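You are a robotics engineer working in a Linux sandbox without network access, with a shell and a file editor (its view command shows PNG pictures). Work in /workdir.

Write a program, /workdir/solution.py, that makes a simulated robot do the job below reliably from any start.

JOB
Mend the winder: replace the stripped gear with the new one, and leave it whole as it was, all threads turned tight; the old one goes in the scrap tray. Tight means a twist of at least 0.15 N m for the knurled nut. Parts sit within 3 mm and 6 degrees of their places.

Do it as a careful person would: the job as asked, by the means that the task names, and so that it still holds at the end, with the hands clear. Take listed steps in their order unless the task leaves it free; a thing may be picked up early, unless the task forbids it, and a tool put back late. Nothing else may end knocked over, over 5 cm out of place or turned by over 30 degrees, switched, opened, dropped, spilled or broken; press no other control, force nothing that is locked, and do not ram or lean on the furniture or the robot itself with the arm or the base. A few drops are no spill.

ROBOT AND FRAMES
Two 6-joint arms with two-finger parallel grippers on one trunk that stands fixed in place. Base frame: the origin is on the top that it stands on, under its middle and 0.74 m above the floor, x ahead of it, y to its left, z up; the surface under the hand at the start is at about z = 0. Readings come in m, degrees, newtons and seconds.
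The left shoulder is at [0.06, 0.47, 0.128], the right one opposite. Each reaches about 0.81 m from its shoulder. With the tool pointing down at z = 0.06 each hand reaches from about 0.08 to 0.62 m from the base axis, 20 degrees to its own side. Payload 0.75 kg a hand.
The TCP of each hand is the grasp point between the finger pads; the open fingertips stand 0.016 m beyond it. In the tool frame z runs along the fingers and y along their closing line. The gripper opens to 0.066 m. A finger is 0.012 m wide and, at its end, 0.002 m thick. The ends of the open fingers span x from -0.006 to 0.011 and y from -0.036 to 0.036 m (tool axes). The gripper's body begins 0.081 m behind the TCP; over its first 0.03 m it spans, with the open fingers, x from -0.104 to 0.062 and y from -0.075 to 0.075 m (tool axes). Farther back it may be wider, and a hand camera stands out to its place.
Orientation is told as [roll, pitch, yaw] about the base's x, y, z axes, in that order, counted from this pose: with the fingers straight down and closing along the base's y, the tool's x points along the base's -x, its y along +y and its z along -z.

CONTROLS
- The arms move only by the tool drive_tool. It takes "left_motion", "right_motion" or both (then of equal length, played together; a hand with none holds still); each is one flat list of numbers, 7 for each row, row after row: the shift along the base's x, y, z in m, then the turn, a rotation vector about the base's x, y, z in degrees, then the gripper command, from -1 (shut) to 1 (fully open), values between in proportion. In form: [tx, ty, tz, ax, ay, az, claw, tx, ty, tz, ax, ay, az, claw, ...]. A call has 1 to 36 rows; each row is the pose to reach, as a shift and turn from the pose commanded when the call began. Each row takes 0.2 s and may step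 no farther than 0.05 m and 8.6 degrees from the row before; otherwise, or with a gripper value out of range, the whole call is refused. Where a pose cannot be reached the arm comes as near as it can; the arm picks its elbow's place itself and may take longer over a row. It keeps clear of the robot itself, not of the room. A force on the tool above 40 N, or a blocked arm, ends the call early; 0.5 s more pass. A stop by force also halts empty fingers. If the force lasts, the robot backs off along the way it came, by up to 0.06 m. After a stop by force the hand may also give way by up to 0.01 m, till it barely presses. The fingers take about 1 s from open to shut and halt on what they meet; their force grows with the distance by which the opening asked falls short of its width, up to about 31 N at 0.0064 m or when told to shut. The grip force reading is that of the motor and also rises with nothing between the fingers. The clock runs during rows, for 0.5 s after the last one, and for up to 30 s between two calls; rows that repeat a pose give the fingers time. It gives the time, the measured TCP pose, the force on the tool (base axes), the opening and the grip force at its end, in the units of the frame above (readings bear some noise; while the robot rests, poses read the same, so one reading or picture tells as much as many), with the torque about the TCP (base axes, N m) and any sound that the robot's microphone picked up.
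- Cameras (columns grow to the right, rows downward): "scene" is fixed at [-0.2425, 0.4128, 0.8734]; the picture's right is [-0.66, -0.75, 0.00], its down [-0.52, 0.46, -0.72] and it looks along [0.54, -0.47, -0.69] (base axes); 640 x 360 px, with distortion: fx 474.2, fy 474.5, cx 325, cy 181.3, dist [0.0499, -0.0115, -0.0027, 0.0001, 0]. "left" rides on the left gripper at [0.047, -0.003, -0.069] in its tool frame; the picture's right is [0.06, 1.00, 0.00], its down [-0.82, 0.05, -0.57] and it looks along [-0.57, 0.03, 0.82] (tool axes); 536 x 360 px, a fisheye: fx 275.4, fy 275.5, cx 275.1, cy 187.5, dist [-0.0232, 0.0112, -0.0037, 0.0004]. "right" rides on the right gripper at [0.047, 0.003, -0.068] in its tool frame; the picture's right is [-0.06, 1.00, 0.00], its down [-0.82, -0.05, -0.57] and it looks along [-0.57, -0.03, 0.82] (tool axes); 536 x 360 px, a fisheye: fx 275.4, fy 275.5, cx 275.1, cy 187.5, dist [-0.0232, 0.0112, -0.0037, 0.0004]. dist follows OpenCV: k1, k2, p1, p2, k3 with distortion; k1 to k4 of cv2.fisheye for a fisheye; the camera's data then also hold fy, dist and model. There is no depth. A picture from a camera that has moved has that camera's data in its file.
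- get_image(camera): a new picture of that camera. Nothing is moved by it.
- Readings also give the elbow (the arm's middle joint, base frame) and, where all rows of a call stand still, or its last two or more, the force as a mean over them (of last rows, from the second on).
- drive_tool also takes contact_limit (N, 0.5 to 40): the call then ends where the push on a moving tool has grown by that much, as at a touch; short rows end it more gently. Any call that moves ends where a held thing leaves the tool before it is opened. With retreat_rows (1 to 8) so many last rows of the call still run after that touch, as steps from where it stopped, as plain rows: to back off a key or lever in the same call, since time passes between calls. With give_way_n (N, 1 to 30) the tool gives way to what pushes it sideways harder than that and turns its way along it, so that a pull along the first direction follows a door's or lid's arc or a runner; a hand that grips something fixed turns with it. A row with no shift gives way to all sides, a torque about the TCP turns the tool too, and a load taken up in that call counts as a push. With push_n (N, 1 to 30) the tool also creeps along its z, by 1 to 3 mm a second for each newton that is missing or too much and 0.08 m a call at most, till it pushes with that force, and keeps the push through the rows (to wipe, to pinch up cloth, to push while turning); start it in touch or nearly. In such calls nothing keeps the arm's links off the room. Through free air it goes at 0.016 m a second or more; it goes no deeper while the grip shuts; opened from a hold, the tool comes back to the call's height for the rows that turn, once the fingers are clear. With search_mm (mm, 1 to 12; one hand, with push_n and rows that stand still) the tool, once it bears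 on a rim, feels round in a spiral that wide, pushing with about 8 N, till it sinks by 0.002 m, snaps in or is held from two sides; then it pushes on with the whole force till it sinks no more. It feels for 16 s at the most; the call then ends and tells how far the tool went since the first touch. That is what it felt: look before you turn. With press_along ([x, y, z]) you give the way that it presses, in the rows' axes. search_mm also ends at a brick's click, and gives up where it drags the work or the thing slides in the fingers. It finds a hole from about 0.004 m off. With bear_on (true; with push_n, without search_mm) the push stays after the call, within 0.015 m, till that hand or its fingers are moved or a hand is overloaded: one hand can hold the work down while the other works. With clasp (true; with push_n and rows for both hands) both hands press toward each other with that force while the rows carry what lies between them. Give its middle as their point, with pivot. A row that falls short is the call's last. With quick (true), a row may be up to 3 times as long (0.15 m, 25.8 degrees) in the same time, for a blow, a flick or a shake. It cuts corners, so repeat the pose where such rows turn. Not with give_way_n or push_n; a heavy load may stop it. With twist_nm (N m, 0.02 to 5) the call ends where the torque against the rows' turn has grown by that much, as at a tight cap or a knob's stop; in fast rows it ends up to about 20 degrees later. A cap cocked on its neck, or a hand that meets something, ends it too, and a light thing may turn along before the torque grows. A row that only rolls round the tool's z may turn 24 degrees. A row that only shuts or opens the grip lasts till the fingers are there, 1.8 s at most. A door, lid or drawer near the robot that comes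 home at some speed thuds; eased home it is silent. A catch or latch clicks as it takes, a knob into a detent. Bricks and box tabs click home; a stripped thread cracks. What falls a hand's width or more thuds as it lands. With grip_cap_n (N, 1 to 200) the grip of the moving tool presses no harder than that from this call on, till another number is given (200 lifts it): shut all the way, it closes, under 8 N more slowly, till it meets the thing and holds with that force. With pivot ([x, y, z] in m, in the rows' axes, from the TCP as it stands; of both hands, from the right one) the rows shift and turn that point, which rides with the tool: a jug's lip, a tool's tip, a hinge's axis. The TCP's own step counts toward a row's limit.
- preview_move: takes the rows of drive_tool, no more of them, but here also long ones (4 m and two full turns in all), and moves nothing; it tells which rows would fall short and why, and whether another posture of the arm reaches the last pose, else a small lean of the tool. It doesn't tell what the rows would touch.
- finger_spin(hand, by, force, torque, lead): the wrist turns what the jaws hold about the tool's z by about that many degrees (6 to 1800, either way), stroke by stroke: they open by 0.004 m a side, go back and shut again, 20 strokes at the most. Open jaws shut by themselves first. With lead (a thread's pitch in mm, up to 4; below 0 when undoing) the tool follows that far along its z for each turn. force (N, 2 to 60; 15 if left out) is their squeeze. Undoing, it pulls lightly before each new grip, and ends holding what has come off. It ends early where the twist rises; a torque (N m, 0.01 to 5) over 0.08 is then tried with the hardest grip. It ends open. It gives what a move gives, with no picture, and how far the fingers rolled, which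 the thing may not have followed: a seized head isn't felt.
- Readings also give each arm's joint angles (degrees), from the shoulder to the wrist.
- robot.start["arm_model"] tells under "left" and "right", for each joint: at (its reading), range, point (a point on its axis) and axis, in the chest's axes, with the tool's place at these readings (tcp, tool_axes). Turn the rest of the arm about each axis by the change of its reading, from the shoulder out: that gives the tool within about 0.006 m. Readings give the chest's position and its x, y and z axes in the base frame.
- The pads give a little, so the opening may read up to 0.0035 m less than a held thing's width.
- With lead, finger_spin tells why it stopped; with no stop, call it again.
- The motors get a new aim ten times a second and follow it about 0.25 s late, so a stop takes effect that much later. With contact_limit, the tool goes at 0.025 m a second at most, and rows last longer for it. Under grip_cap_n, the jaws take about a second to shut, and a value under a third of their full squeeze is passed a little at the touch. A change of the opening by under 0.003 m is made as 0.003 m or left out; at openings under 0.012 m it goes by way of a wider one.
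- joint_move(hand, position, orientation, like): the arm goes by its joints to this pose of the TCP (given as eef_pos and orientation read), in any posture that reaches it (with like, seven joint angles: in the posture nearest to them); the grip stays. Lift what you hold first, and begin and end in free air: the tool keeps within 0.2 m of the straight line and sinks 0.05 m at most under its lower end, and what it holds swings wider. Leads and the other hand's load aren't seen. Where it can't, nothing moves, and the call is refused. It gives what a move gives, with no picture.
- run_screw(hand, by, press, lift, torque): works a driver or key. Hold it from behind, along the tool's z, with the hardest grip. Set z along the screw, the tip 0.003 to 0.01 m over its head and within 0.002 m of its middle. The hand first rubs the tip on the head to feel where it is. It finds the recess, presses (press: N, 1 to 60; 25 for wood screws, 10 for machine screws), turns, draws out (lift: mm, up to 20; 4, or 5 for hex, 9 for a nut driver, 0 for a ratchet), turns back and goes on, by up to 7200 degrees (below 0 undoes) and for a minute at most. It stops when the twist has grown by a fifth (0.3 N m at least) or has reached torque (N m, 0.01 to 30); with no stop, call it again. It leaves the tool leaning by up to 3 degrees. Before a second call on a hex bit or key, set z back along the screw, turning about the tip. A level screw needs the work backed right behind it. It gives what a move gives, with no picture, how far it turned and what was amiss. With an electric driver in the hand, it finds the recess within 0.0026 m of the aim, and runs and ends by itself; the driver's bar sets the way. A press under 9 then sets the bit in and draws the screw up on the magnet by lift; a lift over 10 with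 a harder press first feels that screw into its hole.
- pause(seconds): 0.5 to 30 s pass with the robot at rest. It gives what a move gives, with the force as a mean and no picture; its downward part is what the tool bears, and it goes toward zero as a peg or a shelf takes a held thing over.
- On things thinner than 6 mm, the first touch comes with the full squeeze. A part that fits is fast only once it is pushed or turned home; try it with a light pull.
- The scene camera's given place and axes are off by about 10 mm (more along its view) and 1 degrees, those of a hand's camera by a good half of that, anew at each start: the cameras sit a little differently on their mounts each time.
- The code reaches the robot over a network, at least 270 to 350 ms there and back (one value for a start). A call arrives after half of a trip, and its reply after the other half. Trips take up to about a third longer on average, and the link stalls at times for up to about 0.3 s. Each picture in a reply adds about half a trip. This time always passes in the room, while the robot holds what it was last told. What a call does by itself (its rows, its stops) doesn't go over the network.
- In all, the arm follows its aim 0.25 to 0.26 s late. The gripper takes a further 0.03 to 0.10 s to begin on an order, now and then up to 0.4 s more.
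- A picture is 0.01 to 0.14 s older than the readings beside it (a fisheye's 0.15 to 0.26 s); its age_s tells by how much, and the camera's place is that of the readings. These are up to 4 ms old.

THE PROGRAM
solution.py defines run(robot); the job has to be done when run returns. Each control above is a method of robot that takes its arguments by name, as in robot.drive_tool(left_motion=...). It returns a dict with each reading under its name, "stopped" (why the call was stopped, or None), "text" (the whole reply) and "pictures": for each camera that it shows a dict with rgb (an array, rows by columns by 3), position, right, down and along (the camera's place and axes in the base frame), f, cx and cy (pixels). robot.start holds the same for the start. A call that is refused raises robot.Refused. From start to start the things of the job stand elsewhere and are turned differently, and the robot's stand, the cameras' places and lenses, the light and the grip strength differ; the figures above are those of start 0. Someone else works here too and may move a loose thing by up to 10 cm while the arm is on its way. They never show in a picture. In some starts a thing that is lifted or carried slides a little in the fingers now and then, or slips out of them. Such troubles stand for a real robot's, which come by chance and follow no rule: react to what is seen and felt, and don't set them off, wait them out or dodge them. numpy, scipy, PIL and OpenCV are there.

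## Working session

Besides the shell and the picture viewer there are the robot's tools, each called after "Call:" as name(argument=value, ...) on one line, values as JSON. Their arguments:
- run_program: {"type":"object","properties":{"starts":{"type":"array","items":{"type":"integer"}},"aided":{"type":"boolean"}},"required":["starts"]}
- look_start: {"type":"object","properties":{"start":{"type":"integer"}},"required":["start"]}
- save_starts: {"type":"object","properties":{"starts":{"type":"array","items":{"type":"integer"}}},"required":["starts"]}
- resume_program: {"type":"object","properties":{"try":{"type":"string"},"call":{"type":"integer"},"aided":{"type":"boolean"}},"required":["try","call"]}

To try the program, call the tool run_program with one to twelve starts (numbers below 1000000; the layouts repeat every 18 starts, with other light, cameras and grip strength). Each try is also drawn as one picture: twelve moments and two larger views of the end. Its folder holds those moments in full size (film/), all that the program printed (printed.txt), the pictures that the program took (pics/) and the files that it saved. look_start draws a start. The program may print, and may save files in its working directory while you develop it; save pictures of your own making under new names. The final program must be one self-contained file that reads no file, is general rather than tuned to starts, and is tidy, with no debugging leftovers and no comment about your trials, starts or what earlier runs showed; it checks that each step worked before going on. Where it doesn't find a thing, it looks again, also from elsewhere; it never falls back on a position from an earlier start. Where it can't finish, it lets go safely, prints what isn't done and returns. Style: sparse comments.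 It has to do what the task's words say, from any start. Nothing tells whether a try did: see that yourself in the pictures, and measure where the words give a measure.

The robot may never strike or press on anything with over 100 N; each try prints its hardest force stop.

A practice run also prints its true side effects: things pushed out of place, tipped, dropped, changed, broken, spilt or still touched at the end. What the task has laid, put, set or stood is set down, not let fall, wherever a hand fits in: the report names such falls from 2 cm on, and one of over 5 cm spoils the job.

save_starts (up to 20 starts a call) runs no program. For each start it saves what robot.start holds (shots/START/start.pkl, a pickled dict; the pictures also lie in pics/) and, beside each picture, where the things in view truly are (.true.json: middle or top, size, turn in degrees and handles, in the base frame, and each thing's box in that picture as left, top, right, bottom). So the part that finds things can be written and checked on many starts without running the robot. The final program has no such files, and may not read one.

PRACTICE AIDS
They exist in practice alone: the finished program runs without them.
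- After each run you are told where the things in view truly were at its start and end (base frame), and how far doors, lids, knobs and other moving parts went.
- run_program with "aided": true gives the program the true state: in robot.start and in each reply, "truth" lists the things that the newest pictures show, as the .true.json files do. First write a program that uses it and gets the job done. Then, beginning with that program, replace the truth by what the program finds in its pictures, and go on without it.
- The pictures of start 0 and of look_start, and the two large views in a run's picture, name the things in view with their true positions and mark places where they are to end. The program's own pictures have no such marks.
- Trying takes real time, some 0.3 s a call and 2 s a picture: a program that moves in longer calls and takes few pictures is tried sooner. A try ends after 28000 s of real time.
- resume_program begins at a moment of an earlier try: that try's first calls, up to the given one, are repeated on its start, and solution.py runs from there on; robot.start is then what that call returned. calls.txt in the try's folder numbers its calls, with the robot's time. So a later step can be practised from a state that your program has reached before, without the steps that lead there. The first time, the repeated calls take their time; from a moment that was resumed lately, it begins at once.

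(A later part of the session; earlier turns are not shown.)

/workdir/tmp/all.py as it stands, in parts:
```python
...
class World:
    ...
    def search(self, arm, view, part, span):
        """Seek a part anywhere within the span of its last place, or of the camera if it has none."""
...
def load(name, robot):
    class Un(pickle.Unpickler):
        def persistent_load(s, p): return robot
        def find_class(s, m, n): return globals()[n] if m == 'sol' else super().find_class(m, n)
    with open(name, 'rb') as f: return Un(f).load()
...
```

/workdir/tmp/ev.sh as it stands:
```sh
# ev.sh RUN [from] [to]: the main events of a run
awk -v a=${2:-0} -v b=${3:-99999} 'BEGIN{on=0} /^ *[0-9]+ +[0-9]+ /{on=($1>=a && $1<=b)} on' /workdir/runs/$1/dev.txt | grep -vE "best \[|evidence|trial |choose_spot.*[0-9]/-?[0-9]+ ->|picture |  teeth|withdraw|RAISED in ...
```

```bash
cd /workdir; cat src/e_world.py src/dev.py
```

```text
# ---------------------------------------------------------------- what is where

TIP = pose((0, 0, 0.014))
PLAY = np.array([1 * MM, 1 * MM, 0.5 * DEG])
GUESSES = np.array([(7, 0), (-7, 0), (0, 5), (0, -5)]) * MM
FINE, NEAR, WIDE, WIDEST = (3.5, 3, 2.5), (8, 5, 3, 2.5), (14, 10, 7, 5, 3, 2.5), (20, 16, 14, 10, 7, 5, 3, 2.5)


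class Table:
    """Which cells of the table top the cameras have seen bare."""

    cell = 5 * MM
    grid = lattice((-0.1, -0.7), (0.7, 0.7), cell)

    def __init__(self):
        self.bare, self.taken = np.zeros((2, *self.grid.shape[:2]), bool)

    def note(self, view, cam, scene):
        light = view.raw[..., 2]
        plain = (view.misfit(TABLE, view.raw) < 12) & (np.abs(light - cv2.medianBlur(light, 5)) < 0.04)
        plain &= cv2.morphologyEx(light, cv2.MORPH_GRADIENT, np.ones((3, 3))) < 0.13
        plain, seen = view.tones_at(cam, self.grid, cv2.blur(plain.astype(np.float32), (3, 3)))
        ways = apply(inv(cam), self.grid)
        seen = ndimage.binary_erosion(seen, iterations=2) & (np.linalg.norm(ways, axis=2) < 1.6 * cam[2, 3])
        uncovered = cast(cam, unit(ways.reshape(-1, 3)), scene)[1].reshape(seen.shape) == TABLE
        self.bare |= seen & uncovered & (plain > 0.5)
        self.taken = (self.taken | seen & (plain < 0.5)) & ndimage.binary_erosion(uncovered, iterations=3, border_value=1)

    def cells(self, points):
        index = np.round((points[..., :2] - self.grid[0, 0, :2]) / self.cell).astype(int)
        return tuple(np.moveaxis(index.clip(0, np.array(self.bare.shape) - 1), -1, 0))

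    def may_hold(self, points):
        """Where a fallen part is worth seeking: off the trunk's foot and the clutter."""
        clutter = ndimage.binary_closing(ndimage.binary_opening(self.taken), iterations=4)
        return ~clutter[self.cells(points)] & (np.hypot(points[..., 0], points[..., 1]) > 0.07) & (points[..., 0] > 0)

    def heights(self, clouds, margin, clutter=0.04):
        """The height of whatever stands within the margin of each cell; what was not seen bare counts as low clutter."""
        top = np.where(self.bare & ~self.taken, 0.0, clutter)
        for cloud in clouds:
            np.maximum.at(top, self.cells(cloud), np.maximum(cloud[:, 2], MM))
        return ndimage.maximum_filter(top, 2 * round(margin / self.cell) + 1)

    def depths(self, points, heights):
        """How far each point lies under the top of things."""
        return heights[self.cells(points)] - points[..., 2]


class World:
    """Keeps the arms' joint errors and the parts' poses in step with the hand cameras' pictures."""

    def __init__(self, robot):
        self.robot, self.table = robot, Table()
        self.arms = self.left, self.right = Arm(robot, "left"), Arm(robot, "right")
        self.parts = make_parts()
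        (self.winder, self.cone, self.crank, self.cone_nut, self.crank_nut, self.cover,
         self.old, self.new, self.scrap, self.spares) = self.parts
        self.nuts = self.cone_nut, self.crank_nut
        for part in self.parts[1:7]:
            self.seat(part, 0)
        # Covariance of each arm's joint and camera errors, and of the x, y and yaw of the winder and of its cover on it.
        one = np.r_[np.array([1.5, 1.5, 1.5, 2.5, 3, 2.5]) * DEG, 0.7 * MM, 0.7 * MM, 0.5 * DEG, 0.5 * DEG]
        self.doubt = np.diag(np.r_[one, one, 0, 0, 0, 0.2 * PLAY] ** 2)

    def seat(self, part, yaw):
        turns = part is self.crank or bool(part.cog)
        part.place(self.winder, flat(*part.home[:3, 3], yaw * turns), slack(0.3, 0.5, 0, 2) * turns)
        part.seated = True

    def where(self, thing):
        if thing is None:
            return np.eye(4)
        return thing.hand if isinstance(thing, Arm) else self.where(thing.parent) @ thing.T

    def cloud(self, part):
        return apply(self.where(part), part.cloud)

    def lose(self, part):
        if part is not self.winder:
            part.place(None, self.where(part), TUMBLED)
            part.seated, part.fallen = False, part.grip is not None
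        part.lost = True

    def known(self, *without):
        if self.winder.T is None:
            return []
        return [part for part in self.parts if (part is self.winder or not part.lost)
                and part not in without and part.parent not in without]

    def scene(self, *without):
        return [(self.where(part), part.solids) for part in self.known(*without)]

    def clouds(self, *without):
        return [self.cloud(part) for part in self.known(*without)]

    def held(self, arm):
        return next((part for part in self.parts if part.parent is arm), None)

    def blinded(self, arm):
        """The cover, when held, fills nearly all of the hand's picture."""
        return self.cover.parent is arm

    def jolt(self, shift=2 * MM, twist=1 * DEG):
        """The winder stands loose and may have moved by about this much; so may its cover while no nut holds it."""
        play = 0.4 * PLAY * (not any(nut.seated for nut in self.nuts))
        self.doubt = self.doubt + np.diag(np.r_[np.zeros(20), shift, shift, twist, play] ** 2)

    # ------------------------------------------------------------ looking

    def picture(self, arm):
        view = View(self.robot.get_image(camera=arm.side)["pictures"][arm.side], arm.white)
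        if arm.white is None:
            mount = find_mount(view, arm.mount, arm.gap)
            if mount is None:
                raise Setback(f"the {arm.side} camera does not show its fingers clearly")
            arm.mount = mount
        hide_fingers(view, arm.mount, arm.gap)
        if arm.white is None:
            view.white = arm.white = view.table_tone(arm.hand @ arm.mount)
        return view

    def find_teeth(self, arm, view, gear):
        play = np.clip(3 * gear.slack[0], 1.5 * MM, 7 * MM)
        T, clear = tooth_phase(view, arm.hand @ arm.mount, self.where(gear), gear.cog, self.scene(), play)
        gear.cog.edges = clear > 0.025
        if gear.cog.edges:
            gear.T = inv(self.where(gear.parent)) @ T
        return gear.cog.edges

    def fit(self, arm, view, wanted, reaches, aside=(0, 0)):
        """Fit arm, winder and loose parts to a picture. Gives each part's share of edges found, and a way to adopt the fit."""
        if wanted[0].cog and self.find_teeth(arm, view, wanted[0]):
            reaches = FINE
        known, own = self.known(), slice(0, 6) if arm is self.left else slice(10, 16)
        loose = [part for part in wanted if part.slack.any()]
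        prior = np.diag(np.concatenate([np.zeros(26)] + [part.slack[part.slack > 0] for part in loose]) ** 2)
        prior[:26, :26] = self.doubt
        prior[own, own] += np.eye(6) * (0.08 * DEG + min(0.012 * np.abs(arm.q - arm.seen_at)[:3].sum(), 0.5 * DEG)) ** 2
        prior[20:23, 20:23] += np.diag([0.2 * MM, 0.2 * MM, 0.1 * DEG]) ** 2
        information = np.linalg.inv(prior)
        arms_before, before = [(a.bias, a.mount) for a in self.arms], {part: part.T for part in known}

        def put(x):
            for a, (bias, mount), y in zip(self.arms, arms_before, (x[:10], x[10:20])):
                a.bias = bias + y[:6]
                a.mount = nudged(TIP, np.r_[y[6:8], 0, y[8:10], 0]) @ inv(TIP) @ mount
            for part, y in ((self.winder, x[20:23]), (self.cover, x[23:26]))[:1 + self.cover.seated]:
                part.T = nudged(before[part], np.r_[y[:2], 0, 0, 0, y[2]])
            k = 26
            for part in loose:
                d, free = np.zeros(6), part.slack > 0
                d[free], k = x[k:k + free.sum()], k + free.sum()
                part.T = nudged(before[part], d)
            hand = arm.hand
            return hand @ arm.mount, [hand @ part.T if part.parent is arm else self.where(part) for part in known]

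        def adopt(parts_only=False):
            put(np.r_[0 * x[:26], x[26:]] if parts_only else x)
            if self.winder in shares:
                self.doubt, arm.seen_at = np.linalg.inv(H)[:26, :26], arm.q

        x = np.zeros(len(prior))
        x[20:22] = self.winder.T[:2, :2] @ aside
        for reach in reaches:
            edges = Edges(view, put(x)[0], self.scene(), [known.index(part) for part in wanted], reach)
            x, H = robust_step(lambda y: edges.offsets(view, *put(y)), x, information, 0.25 * reach, edges.found)
        good, shares = edges.found & (np.abs(edges.offsets(view, *put(x))) < 1.2), {}
        for part in wanted:
            mine = np.isin(edges.owner, [i for i, p in enumerate(known) if part in (p, p.parent)])
            if mine.sum() >= 10:
                shares[part] = np.average(good[mine], weights=np.where(edges.faint & ~good, 0.4, 1)[mine])
        put(0 * x)
        return shares, adopt

    def match(self, arm, view, wanted, tries, least=0.5):
        """Fit as many of the wanted parts as the picture bears out, from several guesses if need be; gives those."""
        needs = {self.winder: 0.7 if self.blinded(arm) else least, self.cover: 0.5 if self.cover.parent else 0.7}
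        while wanted:
            fits = []
            for reaches, aside in [(reaches, (0, 0)) for reaches in tries] + [(NEAR, aside) for aside in GUESSES]:
                shares, adopt = self.fit(arm, view, wanted, reaches, aside)
                astray = [part for part, share in shares.items() if share < needs.get(part, 0.5)]
                merit = shares.get(self.winder, 0 if any(aside) else 1) - 0.1 * any(aside)
                fits.append((merit, astray, shares, adopt))
                if max(fit[0] for fit in fits) > 0.75 and (merit > 0.75 and not astray or len(fits) >= len(tries)):
                    break
            _, astray, shares, adopt = max(fits, key=lambda fit: fit[0] - (self.winder in fit[1]) - 0.1 * len(fit[1]))
            if not astray:
                adopt()
                return set(shares)
            wanted = [part for part in wanted if part not in astray and part.parent not in astray]
        return set()

    def look(self, arm, view, *parts, tries=None, least=0.5):
        """Bring the scene in line with a picture; gives the parts that it shows where they were expected."""
        tries = tries or ((WIDE, NEAR) if np.abs(arm.q - arm.seen_at).max() > 15 * DEG else (NEAR, WIDE))
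        wanted = [part for part in self.known() if part in (self.winder, *parts) or part.parent in (self.winder, arm)]
        seen = self.match(arm, view, [part for part in wanted if not part.cog], tries, least)
        for gear in wanted:
            if gear.cog and gear in (*parts, self.held(arm)) and (self.match(arm, view, [gear], tries) or gear.cog.edges):
                seen.add(gear)
        return seen

    # ------------------------------------------------------------ seeking

    def patch(self, arm, view, part, span):
        cam = arm.hand @ arm.mount
        centre = cam[:3, 3] if part.T is None else self.cloud(part).mean(0)
        if span:
            centre = centre * LEVEL + UP * min(part.cloud[:, 2].mean(), 0.03)
        thing = [(np.eye(4), part.solids)] + [(p.T, p.solids) for p in self.parts if p.parent is part]
        return Search(view, cam, self.scene(part), thing, centre, span, self.table.may_hold if span and part.fallen else None)

    def yaws(self, part, rest):
        """The turns at which to seek a part; the two that look much alike end for end keep to their last one."""
        if part in (self.winder, self.cover) and part.T is not None:
            return yaw_of(self.where(part)) + np.arange(-60, 61, 15) * DEG
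        return np.arange(0, part.period or (2 * np.pi if abs(rest[2, 2]) < 0.99 else 0.1), 15 * DEG)

    def search_winder(self, arm, view, span):
        winder, before, doubt = self.winder, self.winder.T, self.doubt
        T, fit = self.patch(arm, view, winder, span).best(winder.rests[0], self.yaws(winder, winder.rests[0]))
        if fit > 0.12:
            winder.T = T
            self.jolt(0.05, 10 * DEG)
            if winder in self.look(arm, view, tries=(WIDE, NEAR), least=0.6):
                winder.lost = False
                return True
        winder.T, self.doubt = before, doubt
        return False

    def trial(self, arm, view, part):
        """Fit a guessed pose of a part alone, the first time from afar; gives its share of edges found."""
        for reaches in (WIDE, NEAR):
            shares, adopt = self.fit(arm, view, [part], reaches)
            adopt(parts_only=True)
        return shares.get(part, 0)

    def search(self, arm, view, part, span):
        """Seek a part anywhere within the span of its last place, or of the camera if it has none."""
        if part is self.winder:
            return self.search_winder(arm, view, span)
        patch, before, lost = self.patch(arm, view, part, span), (part.parent, part.T, part.slack), part.lost
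        guesses = [(*patch.best(rest, self.yaws(part, rest)), None, TUMBLED if part.fallen else 1.5 * LAID)
                   for rest in (part.rests if part.fallen else part.rests[:1])]
        if part.fallen:
            home = raised(part.home, min(part.strokes_out, 6) * MM)
            guesses.append((home, patch.evidence(self.winder.T @ home)[1], self.winder, MOUNTED))
        guesses = [guess for guess in guesses if guess[1] > 0.12]
        guesses.sort(key=lambda guess: -guess[1] * patch.evidence(self.where(guess[2]) @ guess[0])[0])
        best, found = 0, None
        for T, fit, parent, loose in guesses[:8]:
            part.place(parent, T, loose)
            share = self.trial(arm, view, part)
            if share < 0.5:
                part.T = T
            explained, agreed = patch.evidence(self.where(part))
            score = explained * (0.3 + share) * (1.15 if tilt_of(part.T) < 10 * DEG else 1)
            if score > best and share + agreed > 1.15:
                best, found = score, (parent, part.T, loose)
        part.place(*(found or before))
        if not found:
            part.lost = lost
            return False
        T = inv(self.winder.T) @ self.where(part)
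        if part.fallen and norm((T - part.home)[:2, 3]) < 6 * MM and tilt_of(T) < 10 * DEG:
            part.place(self.winder, T, MOUNTED)
        self.look(arm, view, part, tries=(WIDE, NEAR))
        return True

    def shows_colours(self, arm, view, part):
        return self.patch(arm, view, part, 0).evidence(self.where(part))[1] > 0.4

    def see(self, arm, part, mounted=False):
        """Look at a part, and at the winder if the part is on it or meant for it; what has moved is sought nearby."""
        view = self.picture(arm)
        seen = self.look(arm, view, part)
        if (mounted or part.parent is self.winder) and self.winder not in seen and not self.blinded(arm):
            if not self.search(arm, view, self.winder, 0.12):
                self.lose(self.winder)
                return False
            seen = self.look(arm, view, part)
        if part in seen:
            return True
        if part.parent is arm:
            part.slack = 4 * HELD
            seen, part.slack = self.look(arm, view, part, tries=(WIDEST, WIDE)), HELD
            return part in seen or part.fallen and self.shows_colours(arm, view, part)
        found = self.shows_colours(arm, view, part) if part.parent else self.search(arm, view, part, 0.12)
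        if not found:
            self.lose(part)
        return found

    def check(self, arm, part, mounted=False):
        if not self.see(arm, part, mounted):
            raise Setback(f"the {'winder' if self.winder.lost else part.name} is not where it should be")


# ---------------------------------------------------------------- DEV ONLY
import pickle, os, time, sys, traceback, functools
np.set_printoptions(linewidth=200, suppress=True, precision=1)
U = np.array([MM] * 3 + [DEG] * 3)
DEV = dict(out=None, depth=0, robot=None, draw=True)
def say(*a):
    r = DEV['robot']
    if DEV['out']: print('%4d %5.0f ' % (r.n, r.clock) + '  ' * DEV['depth'], *a, file=DEV['out'], flush=True)
class Spy:
    def __init__(s, robot):
        s.r = robot; s.start = robot.start; s.Refused = robot.Refused; s.n = 0; s.log = []; s.clock = robot.start.get('clock', 0)
        s.truth = robot.start.get('truth'); s.winder = None; s.moves = []
    def __getattr__(s, name):
        f = getattr(s.r, name)
        def call(**k):
            try: r = f(**k)
            except s.Refused as e:
                say('REFUSED', name, e); raise
            s.n += 1
            s.truth = r.get('truth', s.truth); s.clock = r.get('clock', s.clock)
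            s.log.append((s.n, name, k, {a: b for a, b in r.items() if a != 'pictures'}))
            extra = [l for l in r['text'].split('\n') if not l.startswith(('left_', 'right_', 'chest', 'clock', 'taken', 'left joints', 'right joints', 'stops so far'))]
            if extra or r.get('stopped'): say('!!', name, {a: b for a, b in k.items() if 'motion' not in a}, extra, r.get('stopped') or '')
            return r
        return call
def draw_sight(view, edges, name):
    sc = 2
    im = cv2.resize(view.rgb.clip(0, 255).astype(np.uint8)[..., ::-1], None, fx=sc, fy=sc, interpolation=cv2.INTER_CUBIC).copy()
    cs, _ = cv2.findContours(cv2.resize(view.free, None, fx=sc, fy=sc), cv2.RETR_LIST, cv2.CHAIN_APPROX_SIMPLE); cv2.drawContours(im, cs, -1, (160, 80, 0))
    for e in edges:
        for p, a, o in zip(e.uv, e.aim, e.found):
            cv2.circle(im, tuple(np.round((p + .5) * sc - .5).astype(int)), 1, (255, 0, 255) if not o else (0, 255, 0) if norm(a - p) < 1 else (0, 0, 255), -1)
    cv2.imwrite(name, im, [cv2.IMWRITE_JPEG_QUALITY, 88])
class Keep(pickle.Pickler):
    def reducer_override(s, o):
        if isinstance(o, (View, Edges)): return (int, ())
        return NotImplemented
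    def persistent_id(s, o): return 'robot' if isinstance(o, Spy) else None
def register():
    import types
    m = sys.modules.setdefault('sol', types.ModuleType('sol'))
    for n, c in list(globals().items()):
        if isinstance(c, type) and c.__module__ in ('<run_path>', '__main__', 'sol', 'solution'):
            c.__module__ = 'sol'; setattr(m, n, c)
def save(obj, name):
    register()
    with open(name, 'wb') as f: Keep(f).dump(obj)
def load(name, robot):
    class Un(pickle.Unpickler):
        def persistent_load(s, p): return robot
        def find_class(s, m, n): return globals()[n] if m == 'sol' else super().find_class(m, n)
    with open(name, 'rb') as f: return Un(f).load()
TRUE = {'winder': 'yarn winder', 'cone': 'winding cone', 'crank': 'winder crank', 'cone nut': 'knurled nut', 'crank nut': 'knurled nut', 'cover': 'gear cover',
        'old gear': 'stripped gear', 'new gear': 'new gear', 'scrap tray': 'scrap tray', 'spares tray': 'blue spares tray'}
def vs_truth(w, part, truth=None):
    r = DEV['robot']; truth = truth or r.truth
    if not truth or part.T is None or w.winder.T is None: return ''
    for t in truth:
        if t['name'] == 'yarn winder' and r: r.winder = t
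    tw = r.winder if r else next((t for t in truth if t['name'] == 'yarn winder'), None)
    c = apply(w.where(part), (part.cloud.min(0) + part.cloud.max(0)) / 2)
    ts = [t for t in truth if t['name'] == TRUE[part.name] and 'yaw' in t]
    if not ts or not tw: return '(no truth)'
    t = min(ts, key=lambda t: norm(np.array(t['centre']) - c))
    W = flat(*tw['centre'][:2], 0, tw['yaw'] * DEG)
    if part is w.winder: return 'abs err %s yaw %.1f true %s %.0f' % ((c - t['centre'])[:2] / MM, wrap(yaw_of(part.T) - t['yaw'] * DEG) / DEG, np.array(t['centre'][:2]) / MM, t['yaw'])
    a, b = apply(inv(w.winder.T), c), apply(inv(W), t['centre'])
    per = part.period or (2 * np.pi / 22 if 'gear' in part.name else 2 * np.pi)
    return 'true %s yaw %.0f tilt %s | err %s yaw %.1f tilt %.1f' % (b / MM, wrap((t['yaw'] - tw['yaw']) * DEG) / DEG, t['tilt'], (a - b) / MM,
        wrap(yaw_of(w.where(part)) - yaw_of(w.winder.T) - (t['yaw'] - tw['yaw']) * DEG, per) / DEG, tilt_of(w.where(part)) / DEG)
def brief(v):
    if isinstance(v, Part): return v.name
    if isinstance(v, Arm): return v.side
    if isinstance(v, np.ndarray): return '%s/%.0f' % (v[:3, 3] / MM, yaw_of(v) / DEG if v[2, 2] > 0 else hand_yaw(v) / DEG) if v.shape == (4, 4) else ''
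    if isinstance(v, (set, list, tuple)): return '[' + ','.join(map(brief, v)) + ']'
    if isinstance(v, float): return '%.4g' % v
    if isinstance(v, (str, int, bool, np.bool_)) or v is None: return str(v)
    return ''
def state(a):
    return 'hand %s lean %.1f j7 %.0f Fz %.1f gap %.1f' % (brief(a.hand), 180 - tilt_of(a.hand) / DEG, a.q[5] / DEG, a.borne, a.gap / MM)
def trace(cls, name, after=None, enter=True):
    f = getattr(cls, name)
    @functools.wraps(f)
    def g(self, *a, **k):
        head = name + ' ' + ' '.join(filter(None, map(brief, a)))
        if enter: say(head)
        DEV['depth'] += 1
        try: r = f(self, *a, **k)
        except Trouble as e:
            say('RAISED in', name, e); raise
        finally: DEV['depth'] -= 1
        if after: say(('' if enter else head), '->', brief(r), after(self, r, *a, **k))
        return r
    setattr(cls, name, g)
FITS = []
def after_look(w, r, arm, view, *parts, **k):
    fits, FITS[:] = list(FITS), []
    if not fits: return ''
    if DEV['draw']: draw_sight(view, [e for e, _, ok in fits if ok] or [fits[0][0]], 's%04d.jpg' % DEV['robot'].n)
    text = ' / '.join(' '.join('%s %.2f' % (p.name, s) for p, s in shares.items() if p in parts or p is w.winder or p.parent is arm or s < .5) for _, shares, ok in fits if ok or shares is fits[0][1])
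    text += ' (%d)' % len(fits) * (len(fits) > 2)
    return text + ''.join('\n' + ' ' * 22 + p.name + ': ' + vs_truth(w, p) for p in (parts or [w.winder]) if vs_truth(w, p))
def after_picture(w, r, arm):
    save(w, 'c%04d.pkl' % DEV['robot'].n); return state(arm)
def watch_fits():
    init, fit = Edges.__init__, World.fit
    def e_init(s, *a): init(s, *a); DEV['edges'] = s
    def w_fit(w, *a):
        shares, adopt = fit(w, *a)
        if sys._getframe(1).f_code.co_name == 'trial': return shares, adopt
        entry = [DEV['edges'], shares, False]; FITS.append(entry)
        def mark(): entry[2] = True; adopt()
        return shares, mark
    Edges.__init__, World.fit = e_init, w_fit
    f = globals()['tooth_phase']
    def tp(view, cam, T, *a):
        r = f(view, cam, T, *a); say('teeth %.3f' % r[1], (inv(T) @ r[0])[:2, 3] / MM, '%.1f' % (yaw_of(inv(T) @ r[0]) / DEG)); return r
    globals()['tooth_phase'] = tp
    trace(World, 'look', after_look, False)
    trace(World, 'search', lambda w, r, arm, view, part, *a, **k: vs_truth(w, part))
    trace(World, 'trial', lambda w, r, arm, view, part: vs_truth(w, part).split('|')[-1], False)
    trace(Search, 'evidence', lambda s, r, *a: '%.0f %.2f' % r, False)
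def watch():
    for n in 'take slide park discard put_on press_home undo tighten find free_hands give_up survey withdraw'.split(): trace(Job, n)
    watch_fits()
    trace(World, 'picture', after_picture, False)
    trace(Job, 'travel', lambda w, r, arm, *a, **k: state(arm), False)
    trace(Job, 'lower', lambda w, r, arm, *a, **k: state(arm), False)
    trace(Job, 'set_round', lambda w, r, arm, nut: 'out %d' % nut.strokes_out, False)
    trace(Planner, 'choose_spot', lambda w, r, *a, **k: '' if r[1] is None else 'tilt %.0f' % (tilt_of(r[1]) / DEG), False)
    trace(Planner, 'choose_grip', lambda w, r, part, goal: 'lean %.0f' % (norm(lean_of(r[2])) / DEG), False)
    trace(Arm, 'align', lambda a, r, goal, point, *x, **k: 'miss %s' % ((apply(goal, point) - apply(a.hand, point)) / MM), False)
    trace(Arm, 'jaws', lambda a, r, *x: state(a), False)
    trace(Arm, 'spin', lambda a, r, *x: state(a), False)
    learn = Arm.learn
    def a_learn(a, start, path):
        DEV['robot'].moves.append((DEV['robot'].n, a.side, start, np.array(path), a.q, a.unsure.copy())); learn(a, start, path)
    Arm.learn = a_learn
plain_run, plain_steps, plain_carry = run, Job.steps, Job.carry_out
FIRST, LAST, RESUME, SCENE = 0, 99, None, None
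def dev_steps(job):
    steps = SCENE(job, plain_steps(job)) if SCENE else plain_steps(job)
    job.names = {id(step): (k, name) for k, (name, step) in enumerate(steps)}
    return steps[FIRST:LAST + 1]
def dev_carry(job, step):
    k, name = job.names.get(id(step), (99, '?')); say('=====', k, name); save(job, 'step%02d.pkl' % k); plain_carry(job, step)
def start_number(robot):
    import glob
    for f in glob.glob('/workdir/shots/*/start.pkl'):
        s = pickle.load(open(f, 'rb'))
        if np.allclose(s['pictures']['scene']['position'], robot.start['pictures']['scene']['position'], atol=1e-4): return int(f.split('/')[-2])
def run(robot):
    global Job
    robot = DEV['robot'] = Spy(robot); DEV['out'] = open('dev.txt', 'w'); watch(); Job.steps, Job.carry_out = dev_steps, dev_carry
    real, t0 = Job, time.process_time()
    try:
        if RESUME:
            job = load(RESUME, robot)
            Job = lambda robot: job
        plain_run(robot)
    except Exception:
        say(traceback.format_exc()); print(traceback.format_exc()[-400:])
    finally:
        Job = real; say('END cpu %.0f' % (time.process_time() - t0)); save(robot.log, 'log.pkl'); save(robot.moves, 'moves.pkl')
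```

```bash
cd /workdir; export PYTHONPATH=$PYTHONPATH:tmp; cat tmp/probe.py; cat tmp/probe_show.py; python - <<'E'
import pickle
P=pickle.load(open('runs/023_start74/probe.pkl','rb'))
print(len(P)); print(P[0][:5]); print(P[0][5][:1500])
E
```

```text
import pickle
def run(robot):
    out = []
    for side in ('right', 'left'):
        arm = Arm(robot, side); s = -1 if side == 'left' else 1
        for ang, z, lean in ((60, .02, 0), (60, .05, 0), (60, .08, 0), (60, .12, 0), (60, .22, 0), (20, .02, 0), (85, .02, 0), (60, .02, 10), (60, .02, -10))[:9 if s > 0 else 1]:
                for rel in range(-150, 151, 30):
                    a = s * ang * DEG; u = np.array([np.cos(a), np.sin(a), 0]); yaw = a + rel * DEG; o = arm.shoulder * LEVEL
                    def P(r, z): return nudged(hand_pose(o + u * r + UP * z, yaw), np.r_[ORIGIN, np.cross(UP, u) * lean * DEG])
                    way = arm.between(arm.command, P(0.25, 0.2), 0.2)
                    way = [way[k] for k in np.linspace(0, len(way) - 1, 5).astype(int)[1:]]
                    way += [P(r, z) for r in np.arange(0.24, 0.085, -0.005)]
                    rows = [float(v) for T in way for d in [gap_between(T, arm.command)] for v in (*d[:3], *d[3:] / DEG, 0.25)]
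                    try: r = robot.preview_move(**{side + '_motion': rows}); t = r['text']
                    except robot.Refused as e: t = 'REFUSED ' + str(e)
                    out.append((side, ang, z, lean, rel, t))
    pickle.dump(out, open('probe.pkl', 'wb')); print(len(out), out[5][-1][:500])
import pickle,re,numpy as np
out=pickle.load(open('/workdir/runs/021_start74/probe.pkl','rb'))
rs=np.arange(0.19,0.045,-0.005);tab={}
for side,ang,z,rel,t in out:
    m=re.search(r'fall short: row ([\d, ]+)',t)
    rows=[int(x) for x in m[1].replace(' ','').split(',') if x] if m else []
    ok=[r for k,r in enumerate(rs) if k+5 not in rows]
    tab.setdefault((side,ang,z),{})[rel]=min(ok)*1000 if ok else -1
print('rel:',' '*14,' '.join('%4d'%r for r in range(-180,180,30)))
for k,v in tab.items():print('%-5s %4d %.2f    '%k,' '.join('%4.0f'%v[r] if r in v else '   .' for r in range(-180,180,30)))
110
('right', 60, 0.02, 0, -150)
right hand would fall short: row 24, 25, 26, 27, 28, 29, 30, 31, 32, 33, 34, 35 (row 24: the arm would meet the robot's body; short by 0.004 m and 0.0 degrees; no clear posture reaches the last pose from here)
```

```bash
cd /workdir; cat src/b_vision.py
```

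```text
# ---------------------------------------------------------------- pictures

TABLE, CREAM, WHITE, STEEL, GREY, SLATE, GREEN, BLUE, GOLD, ORANGE, WOOD, RED = range(12)
# Mean and spread of log(R/G), log(B/G) and log brightness, counted from the table top's.
PAINT = np.array([
    [0.00, 0.00, -0.10, 0.030, 0.035, 0.40],
    [0.05, -0.08, -0.10, 0.035, 0.040, 0.45],
    [0.00, 0.02, 0.05, 0.030, 0.040, 0.35],
    [0.00, 0.03, -0.30, 0.040, 0.050, 0.50],
    [0.01, 0.04, -1.00, 0.050, 0.060, 0.45],
    [-0.19, 0.11, -0.50, 0.070, 0.060, 0.40],
    [-0.60, 0.00, -0.70, 0.180, 0.090, 0.40],
    [-0.33, 0.45, -0.50, 0.120, 0.130, 0.40],
    [0.22, -0.68, -0.40, 0.120, 0.160, 0.50],
    [0.35, -0.73, -0.70, 0.080, 0.150, 0.45],
    [0.22, -0.35, -0.35, 0.060, 0.080, 0.35],
    [0.85, -0.05, -0.80, 0.220, 0.100, 0.40]], np.float32)
ACROSS = np.array([[0, 1], [-1, 0]])


def tone(rgb):
    level = np.log(np.maximum(rgb, 0) + 8)
    return np.stack([level[..., 0] - level[..., 1], level[..., 2] - level[..., 1], level.mean(-1)], -1)


def unclipped(rgb, white):
    """Burnt-out channels, guessed from the others as for a pale and slightly warm surface."""
    tint = np.exp(np.insert(white[:2] + PAINT[CREAM, :2] / 2, 1, 0))
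    return np.where(rgb > 251, np.maximum(rgb, (rgb / tint).max(-1, keepdims=True) * tint), rgb)


def sample(image, uv):
    uv = uv.astype(np.float32)
    return cv2.remap(image, uv[..., 0], uv[..., 1], cv2.INTER_CUBIC, borderMode=cv2.BORDER_REPLICATE)


class View:
    """A picture from a hand's fisheye camera."""

    def __init__(self, picture, white=None):
        self.rgb = (picture["rgb"] if white is None else unclipped(picture["rgb"], white)).astype(np.float32)
        self.f = np.array([picture["f"], picture["fy"]])
        self.centre = np.array([picture["cx"], picture["cy"]])
        self.lens = np.array(picture["dist"], float)
        u, _, vt = np.linalg.svd(np.array([picture["right"], picture["down"], picture["along"]]).T)
        self.told = pose(picture["position"], u @ vt)
        self.height, self.width = self.rgb.shape[:2]
        y, x = np.mgrid[:self.height, :self.width]
        self.free = (np.hypot(x - self.centre[0], y - self.centre[1]) < 1.04 * self.f[0]).astype(np.uint8)
        self.raw = tone(cv2.GaussianBlur(self.rgb, (0, 0), 1.0))
        self.white = white

    def table_tone(self, cam):
        """The commonest light tone where the table should be in sight."""
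        tones, seen = self.tones_at(cam, lattice((0.08, -0.45), (0.48, 0.45), 0.005))
        tones = tones[seen]
        tones = tones[tones[:, 2] > np.percentile(tones[:, 2], 80) - 0.35]
        white = np.median(tones, 0)
        for _ in range(4):
            off = np.linalg.norm(tones[:, :2] - white[:2], axis=1)
            white = np.median(tones[off <= max(0.035, np.percentile(off, 20))], 0)
        return white

    def misfit(self, colour, tones):
        return (((tones - self.white - PAINT[colour, ..., :3]) / PAINT[colour, ..., 3:]) ** 2).sum(-1)

    def project(self, P):
        r = np.maximum(np.hypot(P[:, 0], P[:, 1]), 1e-9)
        a = np.arctan2(r, P[:, 2])
        return self.centre + self.f * P[:, :2] * (a * self.bend(np.minimum(a, 1.5)) / r)[:, None]

    def bend(self, a):
        k, a2 = self.lens, a * a
        return 1 + a2 * (k[0] + a2 * (k[1] + a2 * (k[2] + a2 * k[3])))

    def rays(self, uv):
        m = (uv - self.centre) / self.f
        a = r = np.maximum(np.linalg.norm(m, axis=1), 1e-9)
        for _ in range(3):
            a = r / self.bend(np.minimum(a, 1.5))
        return np.c_[m * (np.sin(a) / r)[:, None], np.cos(a)]

    def sees(self, uv):
        x, y = np.round(uv).astype(int).T
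        inside = (x > 2) & (x < self.width - 3) & (y > 2) & (y < self.height - 3)
        return inside & (self.free[y.clip(0, self.height - 1), x.clip(0, self.width - 1)] > 0)

    def tones_at(self, cam, points, image=None):
        """The tones at a grid of points, and whether each is in the picture."""
        uv, shape = self.project(apply(inv(cam), points.reshape(-1, 3))), points.shape[:2]
        return sample(self.raw if image is None else image, uv.reshape(*shape, 2)), self.sees(uv).reshape(shape)

    def normals(self, P, ways):
        uv = self.project(P)
        return uv, unit(self.project(P + 1e-4 * ways) - uv) @ ACROSS

    def profiles(self, uv, normals, reach):
        """Along each normal: the places tried, the colours before and after, and the slope between."""
        s = np.arange(-reach - 3, reach + 3.1, 0.5)
        at = uv[:, None] + s[:, None] * normals[:, None]
        rgb = sum(sample(self.rgb, at + k * (normals @ ACROSS)[:, None]) for k in (-1.2, 0, 1.2)) / 3
        cut = [rgb[:, k:k + len(s) - 12] for k in range(13)]
        before, after = sum(cut[:4]) / 4, sum(cut[9:]) / 4
        slope = ((cut[7] + cut[8] - cut[4] - cut[5]) * unit(after - before)).sum(-1) / 3
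        return s[6:-6], before, after, slope


def best_step(s, slope, score):
    """The best scoring peak of each slope, to a fraction of a pixel."""
    peak = np.zeros(slope.shape, bool)
    peak[:, 1:-1] = (slope[:, 1:-1] >= slope[:, :-2]) & (slope[:, 1:-1] > slope[:, 2:])
    score = score * peak
    i, k = np.arange(len(slope)), score.argmax(1).clip(1, len(s) - 2)
    a, b, c = slope[i, k - 1], slope[i, k], slope[i, k + 1]
    return s[k] + (0.25 * (a - c) / np.minimum(a - 2 * b + c, -1e-6)).clip(-0.5, 0.5), score[i, k]


def cast(cam, rays, scene):
    """What each ray meets first: its distance, its colour and whether it faces up."""
    rays = rays @ cam[:3, :3].T
    depth = np.where(rays[:, 2] < -1e-6, -(cam[2, 3] + 2 * MM) / np.minimum(rays[:, 2], -1e-6), 9.0)
    colour, top = np.full(len(rays), TABLE), np.ones(len(rays), bool)
    for T, solids in scene:
        eye, ways = apply(inv(T), cam[:3, 3]), rays @ T[:3, :3]
        for solid in solids:
            middle, radius = solid.bounds()
            along = ways @ (middle - eye)
            k = np.flatnonzero(along ** 2 > (middle - eye) @ (middle - eye) - radius ** 2)
            t, cap = solid.hit(eye, ways[k])
            near = t < depth[k]
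            k = k[near]
            depth[k], colour[k], top[k] = t[near], solid.colour, cap[near] & (abs(T[2, 2]) > 0.7)
    return depth, colour, top


class Edges:
    """Points on the edges of a scene that a camera should see, and where the picture has them."""

    def __init__(self, view, cam, scene, wanted, reach):
        rows = [np.zeros((0, 14))]
        for i in wanted:
            M = inv(cam) @ scene[i][0]
            eye = inv(M)[:3, 3]
            for j, solid in enumerate(scene[i][1]):
                if solid.edges:
                    spots, ways = solid.outline(eye, 3 * MM)
                    P = solid.point(spots)
                    rows.append(np.c_[np.tile([i, j], (len(P), 1)), spots, P, apply(M, P), ways @ M[:3, :3].T])
        rows = np.vstack(rows)
        uv, n = view.normals(rows[:, 8:11], rows[:, 11:])
        keep = view.sees(uv + 3 * n) & view.sees(uv - 3 * n)
        rows, uv, n = rows[keep], uv[keep], n[keep]
        wide = max(3.5, 0.7 * reach)
        probes = uv[:, None] + np.array([-wide, -0.6, 0, 0.6, wide])[:, None] * n[:, None]
        depth, colour, top = (a.reshape(-1, 5) for a in cast(cam, view.rays(probes.reshape(-1, 2)), scene))
        even = (top[:, 0] == top[:, 1]) & (top[:, 3] == top[:, 4])
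        vivid = colour[:, [1, 3]].max(1) > STEEL
        keep = ((depth[:, 2] > np.linalg.norm(rows[:, 8:11], axis=1) - 0.7 * MM)
                & (colour[:, 0] == colour[:, 1]) & (colour[:, 3] == colour[:, 4])
                & np.where(colour[:, 1] != colour[:, 3], vivid | even, even & (top[:, 1] != top[:, 3])))
        self.owner, self.point, self.uv, self.normal = rows[keep, 0].astype(int), rows[keep, 5:8], uv[keep], n[keep]
        self.faint = colour[keep, 1] == colour[keep, 3]
        self.aim, self.found = self.uv, np.zeros(len(self.uv), bool)
        if keep.any():
            self.seek(view, colour[keep][:, [1, 3]], top[keep][:, [1, 3]].astype(float), reach)

    def seek(self, view, colour, top, reach):
        s, before, after, slope = view.profiles(self.uv, self.normal, reach)
        before, after = tone(before), tone(after)
        a, b = PAINT[colour[:, 0]], PAINT[colour[:, 1]]
        change = b[:, :3] - a[:, :3]
        change[:, 2] += 0.4 * (top[:, 1] - top[:, 0])
        weight = change / (a[:, 3:] ** 2 + b[:, 3:] ** 2)
        weight /= (weight * change).sum(1, keepdims=True)
        step = ((after - before) * weight[:, None]).sum(-1)
        miss = view.misfit(colour[:, :1], before) + view.misfit(colour[:, 1:], after)
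        score = np.minimum(step, 1.2) * np.exp(-miss / 40 - 0.3 * (s / reach) ** 2) * (slope > 3) * slope / (abs(slope) + 6)
        shift, score = best_step(s, slope, score)
        self.aim, self.found = self.uv + shift[:, None] * self.normal, score > 0.15

    def offsets(self, view, cam, poses):
        M = (inv(cam) @ np.array(poses))[self.owner]
        P = (M[:, :3, :3] @ self.point[:, :, None])[:, :, 0] + M[:, :3, 3]
        return ((view.project(P) - self.aim) * self.normal).sum(1)


def robust_step(residual, x, information, scale, use, noise=1.0):
    """One Gauss-Newton step with outliers weighted down and a prior around zero."""
    r0 = residual(x)[use]
    J = np.array([(residual(x + 1e-5 * e)[use] - r0) / 1e-5 for e in np.eye(len(x))]).T
    step = np.zeros(len(x))
    for _ in range(6):
        w = 1 / (1 + ((r0 + J @ step) / scale) ** 2) / noise ** 2
        H = (J.T * w) @ J + information
        step = -np.linalg.solve(H, (J.T * w) @ r0 + information @ x)
    return x + step, H


def tooth_phase(view, cam, T, cog, scene, play):
    """For a gear near the pose T: its pose with a gap on its x axis, and how clear its teeth are."""
    face = UP * cog.z1 * (apply(inv(T), cam[:3, 3])[2] > 0)
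    a = np.arange(8 * cog.teeth) * 2 * np.pi / (8 * cog.teeth)
    ring = np.c_[np.cos(a), np.sin(a), 0 * a]
    near = apply(inv(cam) @ T, face + ring * cog.r0)
    clear = cast(cam, unit(near), scene)[0] > np.linalg.norm(near, axis=1) - 6 * MM
    shifts = lattice((-play, -play), (play, play), 0.4 * MM).reshape(-1, 3)
    rim, seen = view.tones_at(cam, apply(T, face + shifts[:, None] + ring * (cog.r0 + 2 * MM)))
    inner, _ = view.tones_at(cam, apply(T, face + shifts[:, None] + ring * (cog.r0 - 1.7 * MM)))
    gaps, use = np.minimum(np.linalg.norm(rim - inner, axis=-1), 0.35), clear & seen
    wave = ((gaps - ndimage.uniform_filter1d(gaps, 8, mode="wrap")) * use) @ np.exp(1j * cog.teeth * a)
    k = np.abs(wave).argmax()
    return T @ flat(*shifts[k], np.angle(wave[k]) / cog.teeth), abs(wave[k]) / max(use[k].sum(), len(a) / 3)


def toothed_discs(light, cell, cog):
    """The cells of a top view that lie within a ring of the cog's teeth."""
    n = int(1.2 * cog.tip / cell)
    x, y = np.mgrid[-n:n + 1, -n:n + 1] * cell
    ring = np.exp(1j * cog.teeth * np.arctan2(y, x) - (np.hypot(x, y) / MM - cog.teeth) ** 2 / 4)
    fine = ((light - cv2.blur(light, (5, 5))) / 0.05).clip(-1, 1)
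    match = np.hypot(cv2.filter2D(fine, -1, ring.real), cv2.filter2D(fine, -1, ring.imag)) / np.abs(ring).sum()
    middles = (match > 0.19) & (match == ndimage.maximum_filter(match, n))
    return middles.any() & (ndimage.distance_transform_edt(~middles) * cell < cog.tip)


class Search:
    """A patch of the table as a picture shows it, in which a thing is sought by its colours and shape."""

    def __init__(self, view, cam, others, thing, centre, span, likely=None):
        self.cam, self.others, self.thing = cam, others, thing
        cloud = np.vstack([apply(T, solid.cloud()) for T, solids in thing for solid in solids])
        self.middle = (cloud.min(0) + cloud.max(0)) / 2
        self.radius = np.linalg.norm(cloud - self.middle, axis=1).max()
        self.cell = max(self.radius / 24, 1.2 * norm(cam[:3, 3] - centre) / view.f[0])
        self.half, self.play = int(1.7 * self.radius / self.cell) + 3, int(0.4 * self.radius / self.cell) + 1
        self.border = self.half + self.play
        span += self.border * self.cell
        self.grid = lattice((-span, -span), (span, span), self.cell) + centre
        self.rays = unit(apply(inv(cam), self.grid))
        tones, self.seen = view.tones_at(cam, self.grid)
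        if likely:
            self.seen &= likely(self.grid)
        behind = np.full(self.seen.shape, TABLE)
        self.depth, behind[self.seen], _ = cast(cam, self.rays[self.seen], others)
        rival = np.minimum(view.misfit(behind, tones), 12)
        self.odds = {c: (((rival - view.misfit(c, tones)) / 6).clip(-1, 1) * self.seen).astype(np.float32)
                     for c in {solid.colour for _, solids in thing for solid in solids}}
        for cog in (solid for solid in thing[0][1] if isinstance(solid, Cog)):
            odds = self.odds[cog.colour]
            odds[toothed_discs(tones[..., 2], self.cell, cog) & self.seen & (odds > -0.7)] = 1
        self.alike = np.maximum(np.max(list(self.odds.values()), 0), 0)

    def window(self, image, at, half):
        return image[at[0] - half:at[0] + half + 1, at[1] - half:at[1] + half + 1] if half else image

    def draw(self, T, rays):
        return cast(self.cam, rays, [(T @ M, solids) for M, solids in self.thing])

    def scores(self, at, rest, yaw, half):
        """Draw the thing lying one way at a cell; gives its pose, its area, and how it fits when shifted about."""
        eye, ray = self.cam[:3, 3], self.rays[tuple(at)]
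        way, T = self.cam[:3, :3] @ ray, flat(yaw=yaw) @ rest
        ground = max(0, eye[2] + way[2] * cast(self.cam, ray[None], self.others)[0][0])
        ground *= ground < 0.052 and self.radius < 0.07
        middle = apply(T, self.middle)
        T = shifted(T, eye + way * (middle[2] + ground - eye[2]) / way[2] - middle)
        rays = self.window(self.rays, at, self.half)
        colour = self.draw(T, rays.reshape(-1, 3))[1].reshape(rays.shape[:2])
        inside = colour != TABLE
        halo = ndimage.binary_dilation(inside, iterations=max(2, self.half // 8)) & ~inside
        pairs = [(odds if half else odds.clip(-0.1, 1), colour == c) for c, odds in self.odds.items()]
        pairs.append((-self.alike, halo if half else 0.5 * halo))
        return T, inside, sum(cv2.matchTemplate(self.window(odds, at, half), mask.astype(np.float32), cv2.TM_CCORR)
                              for odds, mask in pairs)

    def match(self, at, rest, yaw):
        """The score, cell, yaw, pose and share of fitting area at the best place near a cell."""
        at = at.clip(self.border, len(self.grid) - self.border - 1)
        T, inside, score = self.scores(at, rest, yaw, self.border)
        step = np.array(np.unravel_index(score.argmax(), score.shape)) - self.play
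        area = max((inside & self.window(self.seen, at + step, self.half)).sum(), 0.6 * inside.sum(), 1)
        return score.max(), at + step, yaw, shifted(T, np.r_[step * self.cell, 0]), score.max() / area

    def best(self, rest, yaws):
        """The pose that fits best for the thing lying one way at about one of the yaws, and how well it fits."""
        found, middle = [], np.array(self.seen.shape) // 2
        maps = np.array([self.scores(middle, rest, yaw, 0)[2] for yaw in yaws])
        top = maps.max(0)
        peaks = np.argwhere((top == ndimage.maximum_filter(top, self.half)) & (top > 0.3 * max(top.max(), 1)))
        for i, j in sorted(peaks, key=lambda at: -top[tuple(at)])[:4]:
            near = np.unique((maps[:, i, j].argmax() + np.array([0, -1, 1, 6, 12, 18])) % len(yaws))
            trial = max((self.match(np.array([i, j]) + self.half, rest, yaw) for yaw in yaws[near]), key=lambda t: t[0])
            for turns in ((0, -10, -5, 5, 10), (0, -2.5, 2.5)) if len(yaws) > 1 else [(0,)]:
                trial = max((self.match(trial[1], rest, trial[2] + d * DEG) for d in turns), key=lambda t: t[0])
            found.append(trial)
        return max(found, key=lambda t: t[0] * np.clip(t[4], 0, 1))[3:] if found else (None, 0)

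    def evidence(self, T):
        """How much of the patch the thing explains at a pose, and how far the cells that it covers agree."""
        depth, colour, _ = self.draw(T, self.rays[self.seen])
        odds = np.concatenate([odds[self.seen][(colour == c) & (depth < self.depth + 2 * MM)] for c, odds in self.odds.items()])
        return odds.sum(), odds.sum() / (np.abs(odds).sum() + 5)


# ---------------------------------------------------------------- fingers

def finger_corners(gap, side):
    """One finger's outline from its far root over the tip to its near shoulder, in the tool frame."""
    corners = np.array([[-12.9, 0, -41.6], [-3.1, 0, 16], [6.9, 0, 16], [6.9, 1.5, 16], [16.4, 11.5, -21.6]]) * MM
    return (corners + [0, gap / 2, 0]) * [1, side, 1]


def finger_edges(gap):
    points, ways = [], []
    for side in (1, -1):
        c = finger_corners(gap, side)
        for a, b, t in ((0, 1, np.linspace(0.2, 0.96, 25)), (1, 2, np.linspace(0.2, 0.8, 10)),
                        (3, 4, np.linspace(0.06, 0.7, 20))):
            points.append(c[a] + t[:, None] * (c[b] - c[a]))
            ways.append(np.tile(-side * unit(c[b] - c[a]), (len(t), 1)))
    return np.vstack(points), np.vstack(ways)


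def hide_fingers(view, mount, gap):
    hidden = np.zeros_like(view.free)
    for side in (1, -1):
        c = finger_corners(gap, side)
        shoulder, out = c[3] + 0.7 * (c[4] - c[3]), np.array([0, 0.15 * side, 0])
        root = c[0] + 0.5 * (c[0] - c[1])
        ring = np.array([root, c[1], c[2], c[3], shoulder, shoulder + out, root + out, root])
        P = np.vstack([np.linspace(a, b, 12) for a, b in zip(ring, ring[1:])])
        cv2.fillPoly(hidden, [np.round(view.project(apply(inv(mount), P))).astype(np.int32)], 1)
    view.free[cv2.dilate(hidden, np.ones((5, 5), np.uint8)) > 0] = 0


def find_mount(view, told, gap):
    """The camera's true place on the hand, from the fingers in its picture; None if they are unclear."""
    points, ways = finger_edges(gap)

    def outline(x):
        M = inv(nudged(told, x))
        return view.normals(apply(M, points), ways @ M[:3, :3].T)

    def contrast(x):
        uv, n = outline(x)
        inside, outside = sample(view.raw[..., 2], np.array([uv - 4 * n, uv + 4 * n]))
        return (outside - inside).clip(-1, 1).sum()

    grid = np.mgrid[-18:18.1:1.5, -18:18.1:1.5, -35:35.1:5].reshape(3, -1).T * MM
    x = max((np.r_[told[:3, :3] @ g, 0, 0, 0] for g in grid), key=contrast)
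    information = np.diag(1 / np.array([6 * MM] * 3 + [0.6 * DEG] * 3) ** 2)
    for reach in (12, 8, 5, 3, 2, 2):
        uv, n = outline(x)
        s, before, after, slope = view.profiles(uv, n, reach)
        shift, score = best_step(s, slope, slope * (after.sum(-1) > before.sum(-1)) / (before.mean(-1) + 10))
        aim, use = uv + shift[:, None] * n, (score > 0.2) & view.sees(uv)
        x, _ = robust_step(lambda y: ((outline(y)[0] - aim) * n).sum(1), x, information, 0.2 * reach, use, 0.5)
    good = use & (np.abs(((outline(x)[0] - aim) * n).sum(1)) < 0.8)
    tips = np.r_[25:35, 80:90]
    return nudged(told, x) if good.mean() > 0.75 and good[tips].mean() > 0.7 else None
```

```bash
cd /workdir; cat > tmp/probe_show2.py <<'E'
import pickle,re,numpy as np
out=pickle.load(open('/workdir/runs/023_start74/probe.pkl','rb'))
rs=np.arange(0.24,0.085,-0.005);tab={}
for side,ang,z,lean,rel,t in out:
    m=re.search(r'fall short: row ([\d, ]+)',t)
    rows=[int(x) for x in m[1].replace(' ','').split(',') if x] if m else []
    ok=[r for k,r in enumerate(rs) if k+5 not in rows]
    why=re.search(r'\(row \d+: ([^;]+)',t)
    tab.setdefault((side,ang,z,lean),{})[rel]=(min(ok)*1000 if ok else -1, 'b' if why and 'body' in why[1] else ' ' if not why else '?')
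print('rel:',' '*18,' '.join('%5d'%r for r in range(-150,151,30)))
for k,v in tab.items():print('%-5s %4d %.2f %3d    '%k,' '.join('%4.0f%s'%v[r] if r in v else '   .' for r in range(-150,151,30)))
E
python tmp/probe_show2.py; sh tmp/ev.sh 022_start115 1 9999 170 | grep -n -i -E "body|find|=====" | head -40
```

```text
rel:                     -150  -120   -90   -60   -30     0    30    60    90   120   150
right   60 0.02   0      150b  175b  175b  175b  165b  135b  150b  175b  175b  175b   -1?
right   60 0.05   0      145b  165b  170b  170b  155b  130b  145b  160b  170b  170b   -1?
right   60 0.08   0      130b  145b  155b  155b  145b  125b  130b  150b  155b  155b   -1?
right   60 0.12   0       90    95b  100b   95b   90    90    90   100b  100b   95b   -1?
right   60 0.22   0       90    90    90    90    90    90    90    90    90    90    -1?
right   20 0.02   0      165b  180b  175b  180b  155b  135b  165b  180b  175b  180b  155b
right   85 0.02   0      160b  170b  170b  170b  155b  135b  160b  170b  170b   -1?   -1?
right   60 0.02  10      140b  160b  160b  165b  155b  130b  140b  165b  165b  165b   -1?
right   60 0.02 -10      175b  185b  200b  200b  170b  180b  175b  185b  200b  200b   -1?
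left    60 0.02   0       -1?  175b  175b  175b  150b  140b  165b  175b  175b  175b  150b
31: 12 33 ===== 1 take off the cone
58: 28 66 ===== 2 take off the crank
84: 45 94 ===== 3 bring the winder within easy reach
99: 57 121 ===== 4 take off the cone nut
156: 94 220 ===== 5 take off the crank nut
217: 140 341 ===== 6 take off the cover
242: 158 375 ===== 7 lay the old gear in the scrap tray
274: 176 407 ===== 8 fit the new gear
315: 208 457 ===== 9 fit the cover
352: 238 507 ===== 10 fit the crank nut
432: 299 682 ===== 11 fit the cone nut
442: 305 696 find cone nut
449: 308 703 !! drive_tool {} ["right hand out of reach, approached as far as the arm can: row 6 (row 6: the arm would meet the robot's body; short by 0.009 m and 3.0 degrees
453: 311 707 find cone nut
460: 314 714 !! drive_tool {} ["right hand out of reach, approached as far as the arm can: row 6 (row 6: the arm would meet the robot's body; short by 0.006 m and 2.0 degrees
464: 317 718 find cone nut
471: 320 726 !! drive_tool {} ["right hand out of reach, approached as far as the arm can: row 6 (row 6: the arm would meet the robot's body; short by 0.009 m and 3.0 degrees
475: 323 730 find cone nut
482: 326 737 !! drive_tool {} ["right hand out of reach, approached as far as the arm can: row 6 (row 6: the arm would meet the robot's body; short by 0.006 m and 2.0 degrees
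486: 329 741 find cone nut
493: 332 748 !! drive_tool {} ["right hand out of reach, approached as far as the arm can: row 6 (row 6: the arm would meet the robot's body; short by 0.008 m and 3.0 degrees
497: 335 752 find cone nut
504: 338 760 !! drive_tool {} ["right hand out of reach, approached as far as the arm can: row 6 (row 6: the arm would meet the robot's body; short by 0.011 m and 4.0 degrees
508: 341 764 find cone nut
515: 344 771 !! drive_tool {} ["right hand out of reach, approached as far as the arm can: row 6 (row 6: the arm would meet the robot's body; short by 0.008 m and 3.0 degrees
519: 347 775 find cone nut
526: 350 782 !! drive_tool {} ["right hand out of reach, approached as far as the arm can: row 6 (row 6: the arm would meet the robot's body; short by 0.009 m and 3.0 degrees
530: 353 787 find cone nut
537: 356 794 !! drive_tool {} ["right hand out of reach, approached as far as the arm can: row 6 (row 6: the arm would meet the robot's body; short by 0.009 m and 3.0 degrees
541: 359 798 find cone nut
548: 362 805 !! drive_tool {} ["right hand out of reach, approached as far as the arm can: row 6 (row 6: the arm would meet the robot's body; short by 0.009 m and 3.0 degrees
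552: 365 809 find cone nut
559: 368 816 !! drive_tool {} ["right hand out of reach, approached as far as the arm can: row 6 (row 6: the arm would meet the robot's body; short by 0.006 m and 2.0 degrees
```

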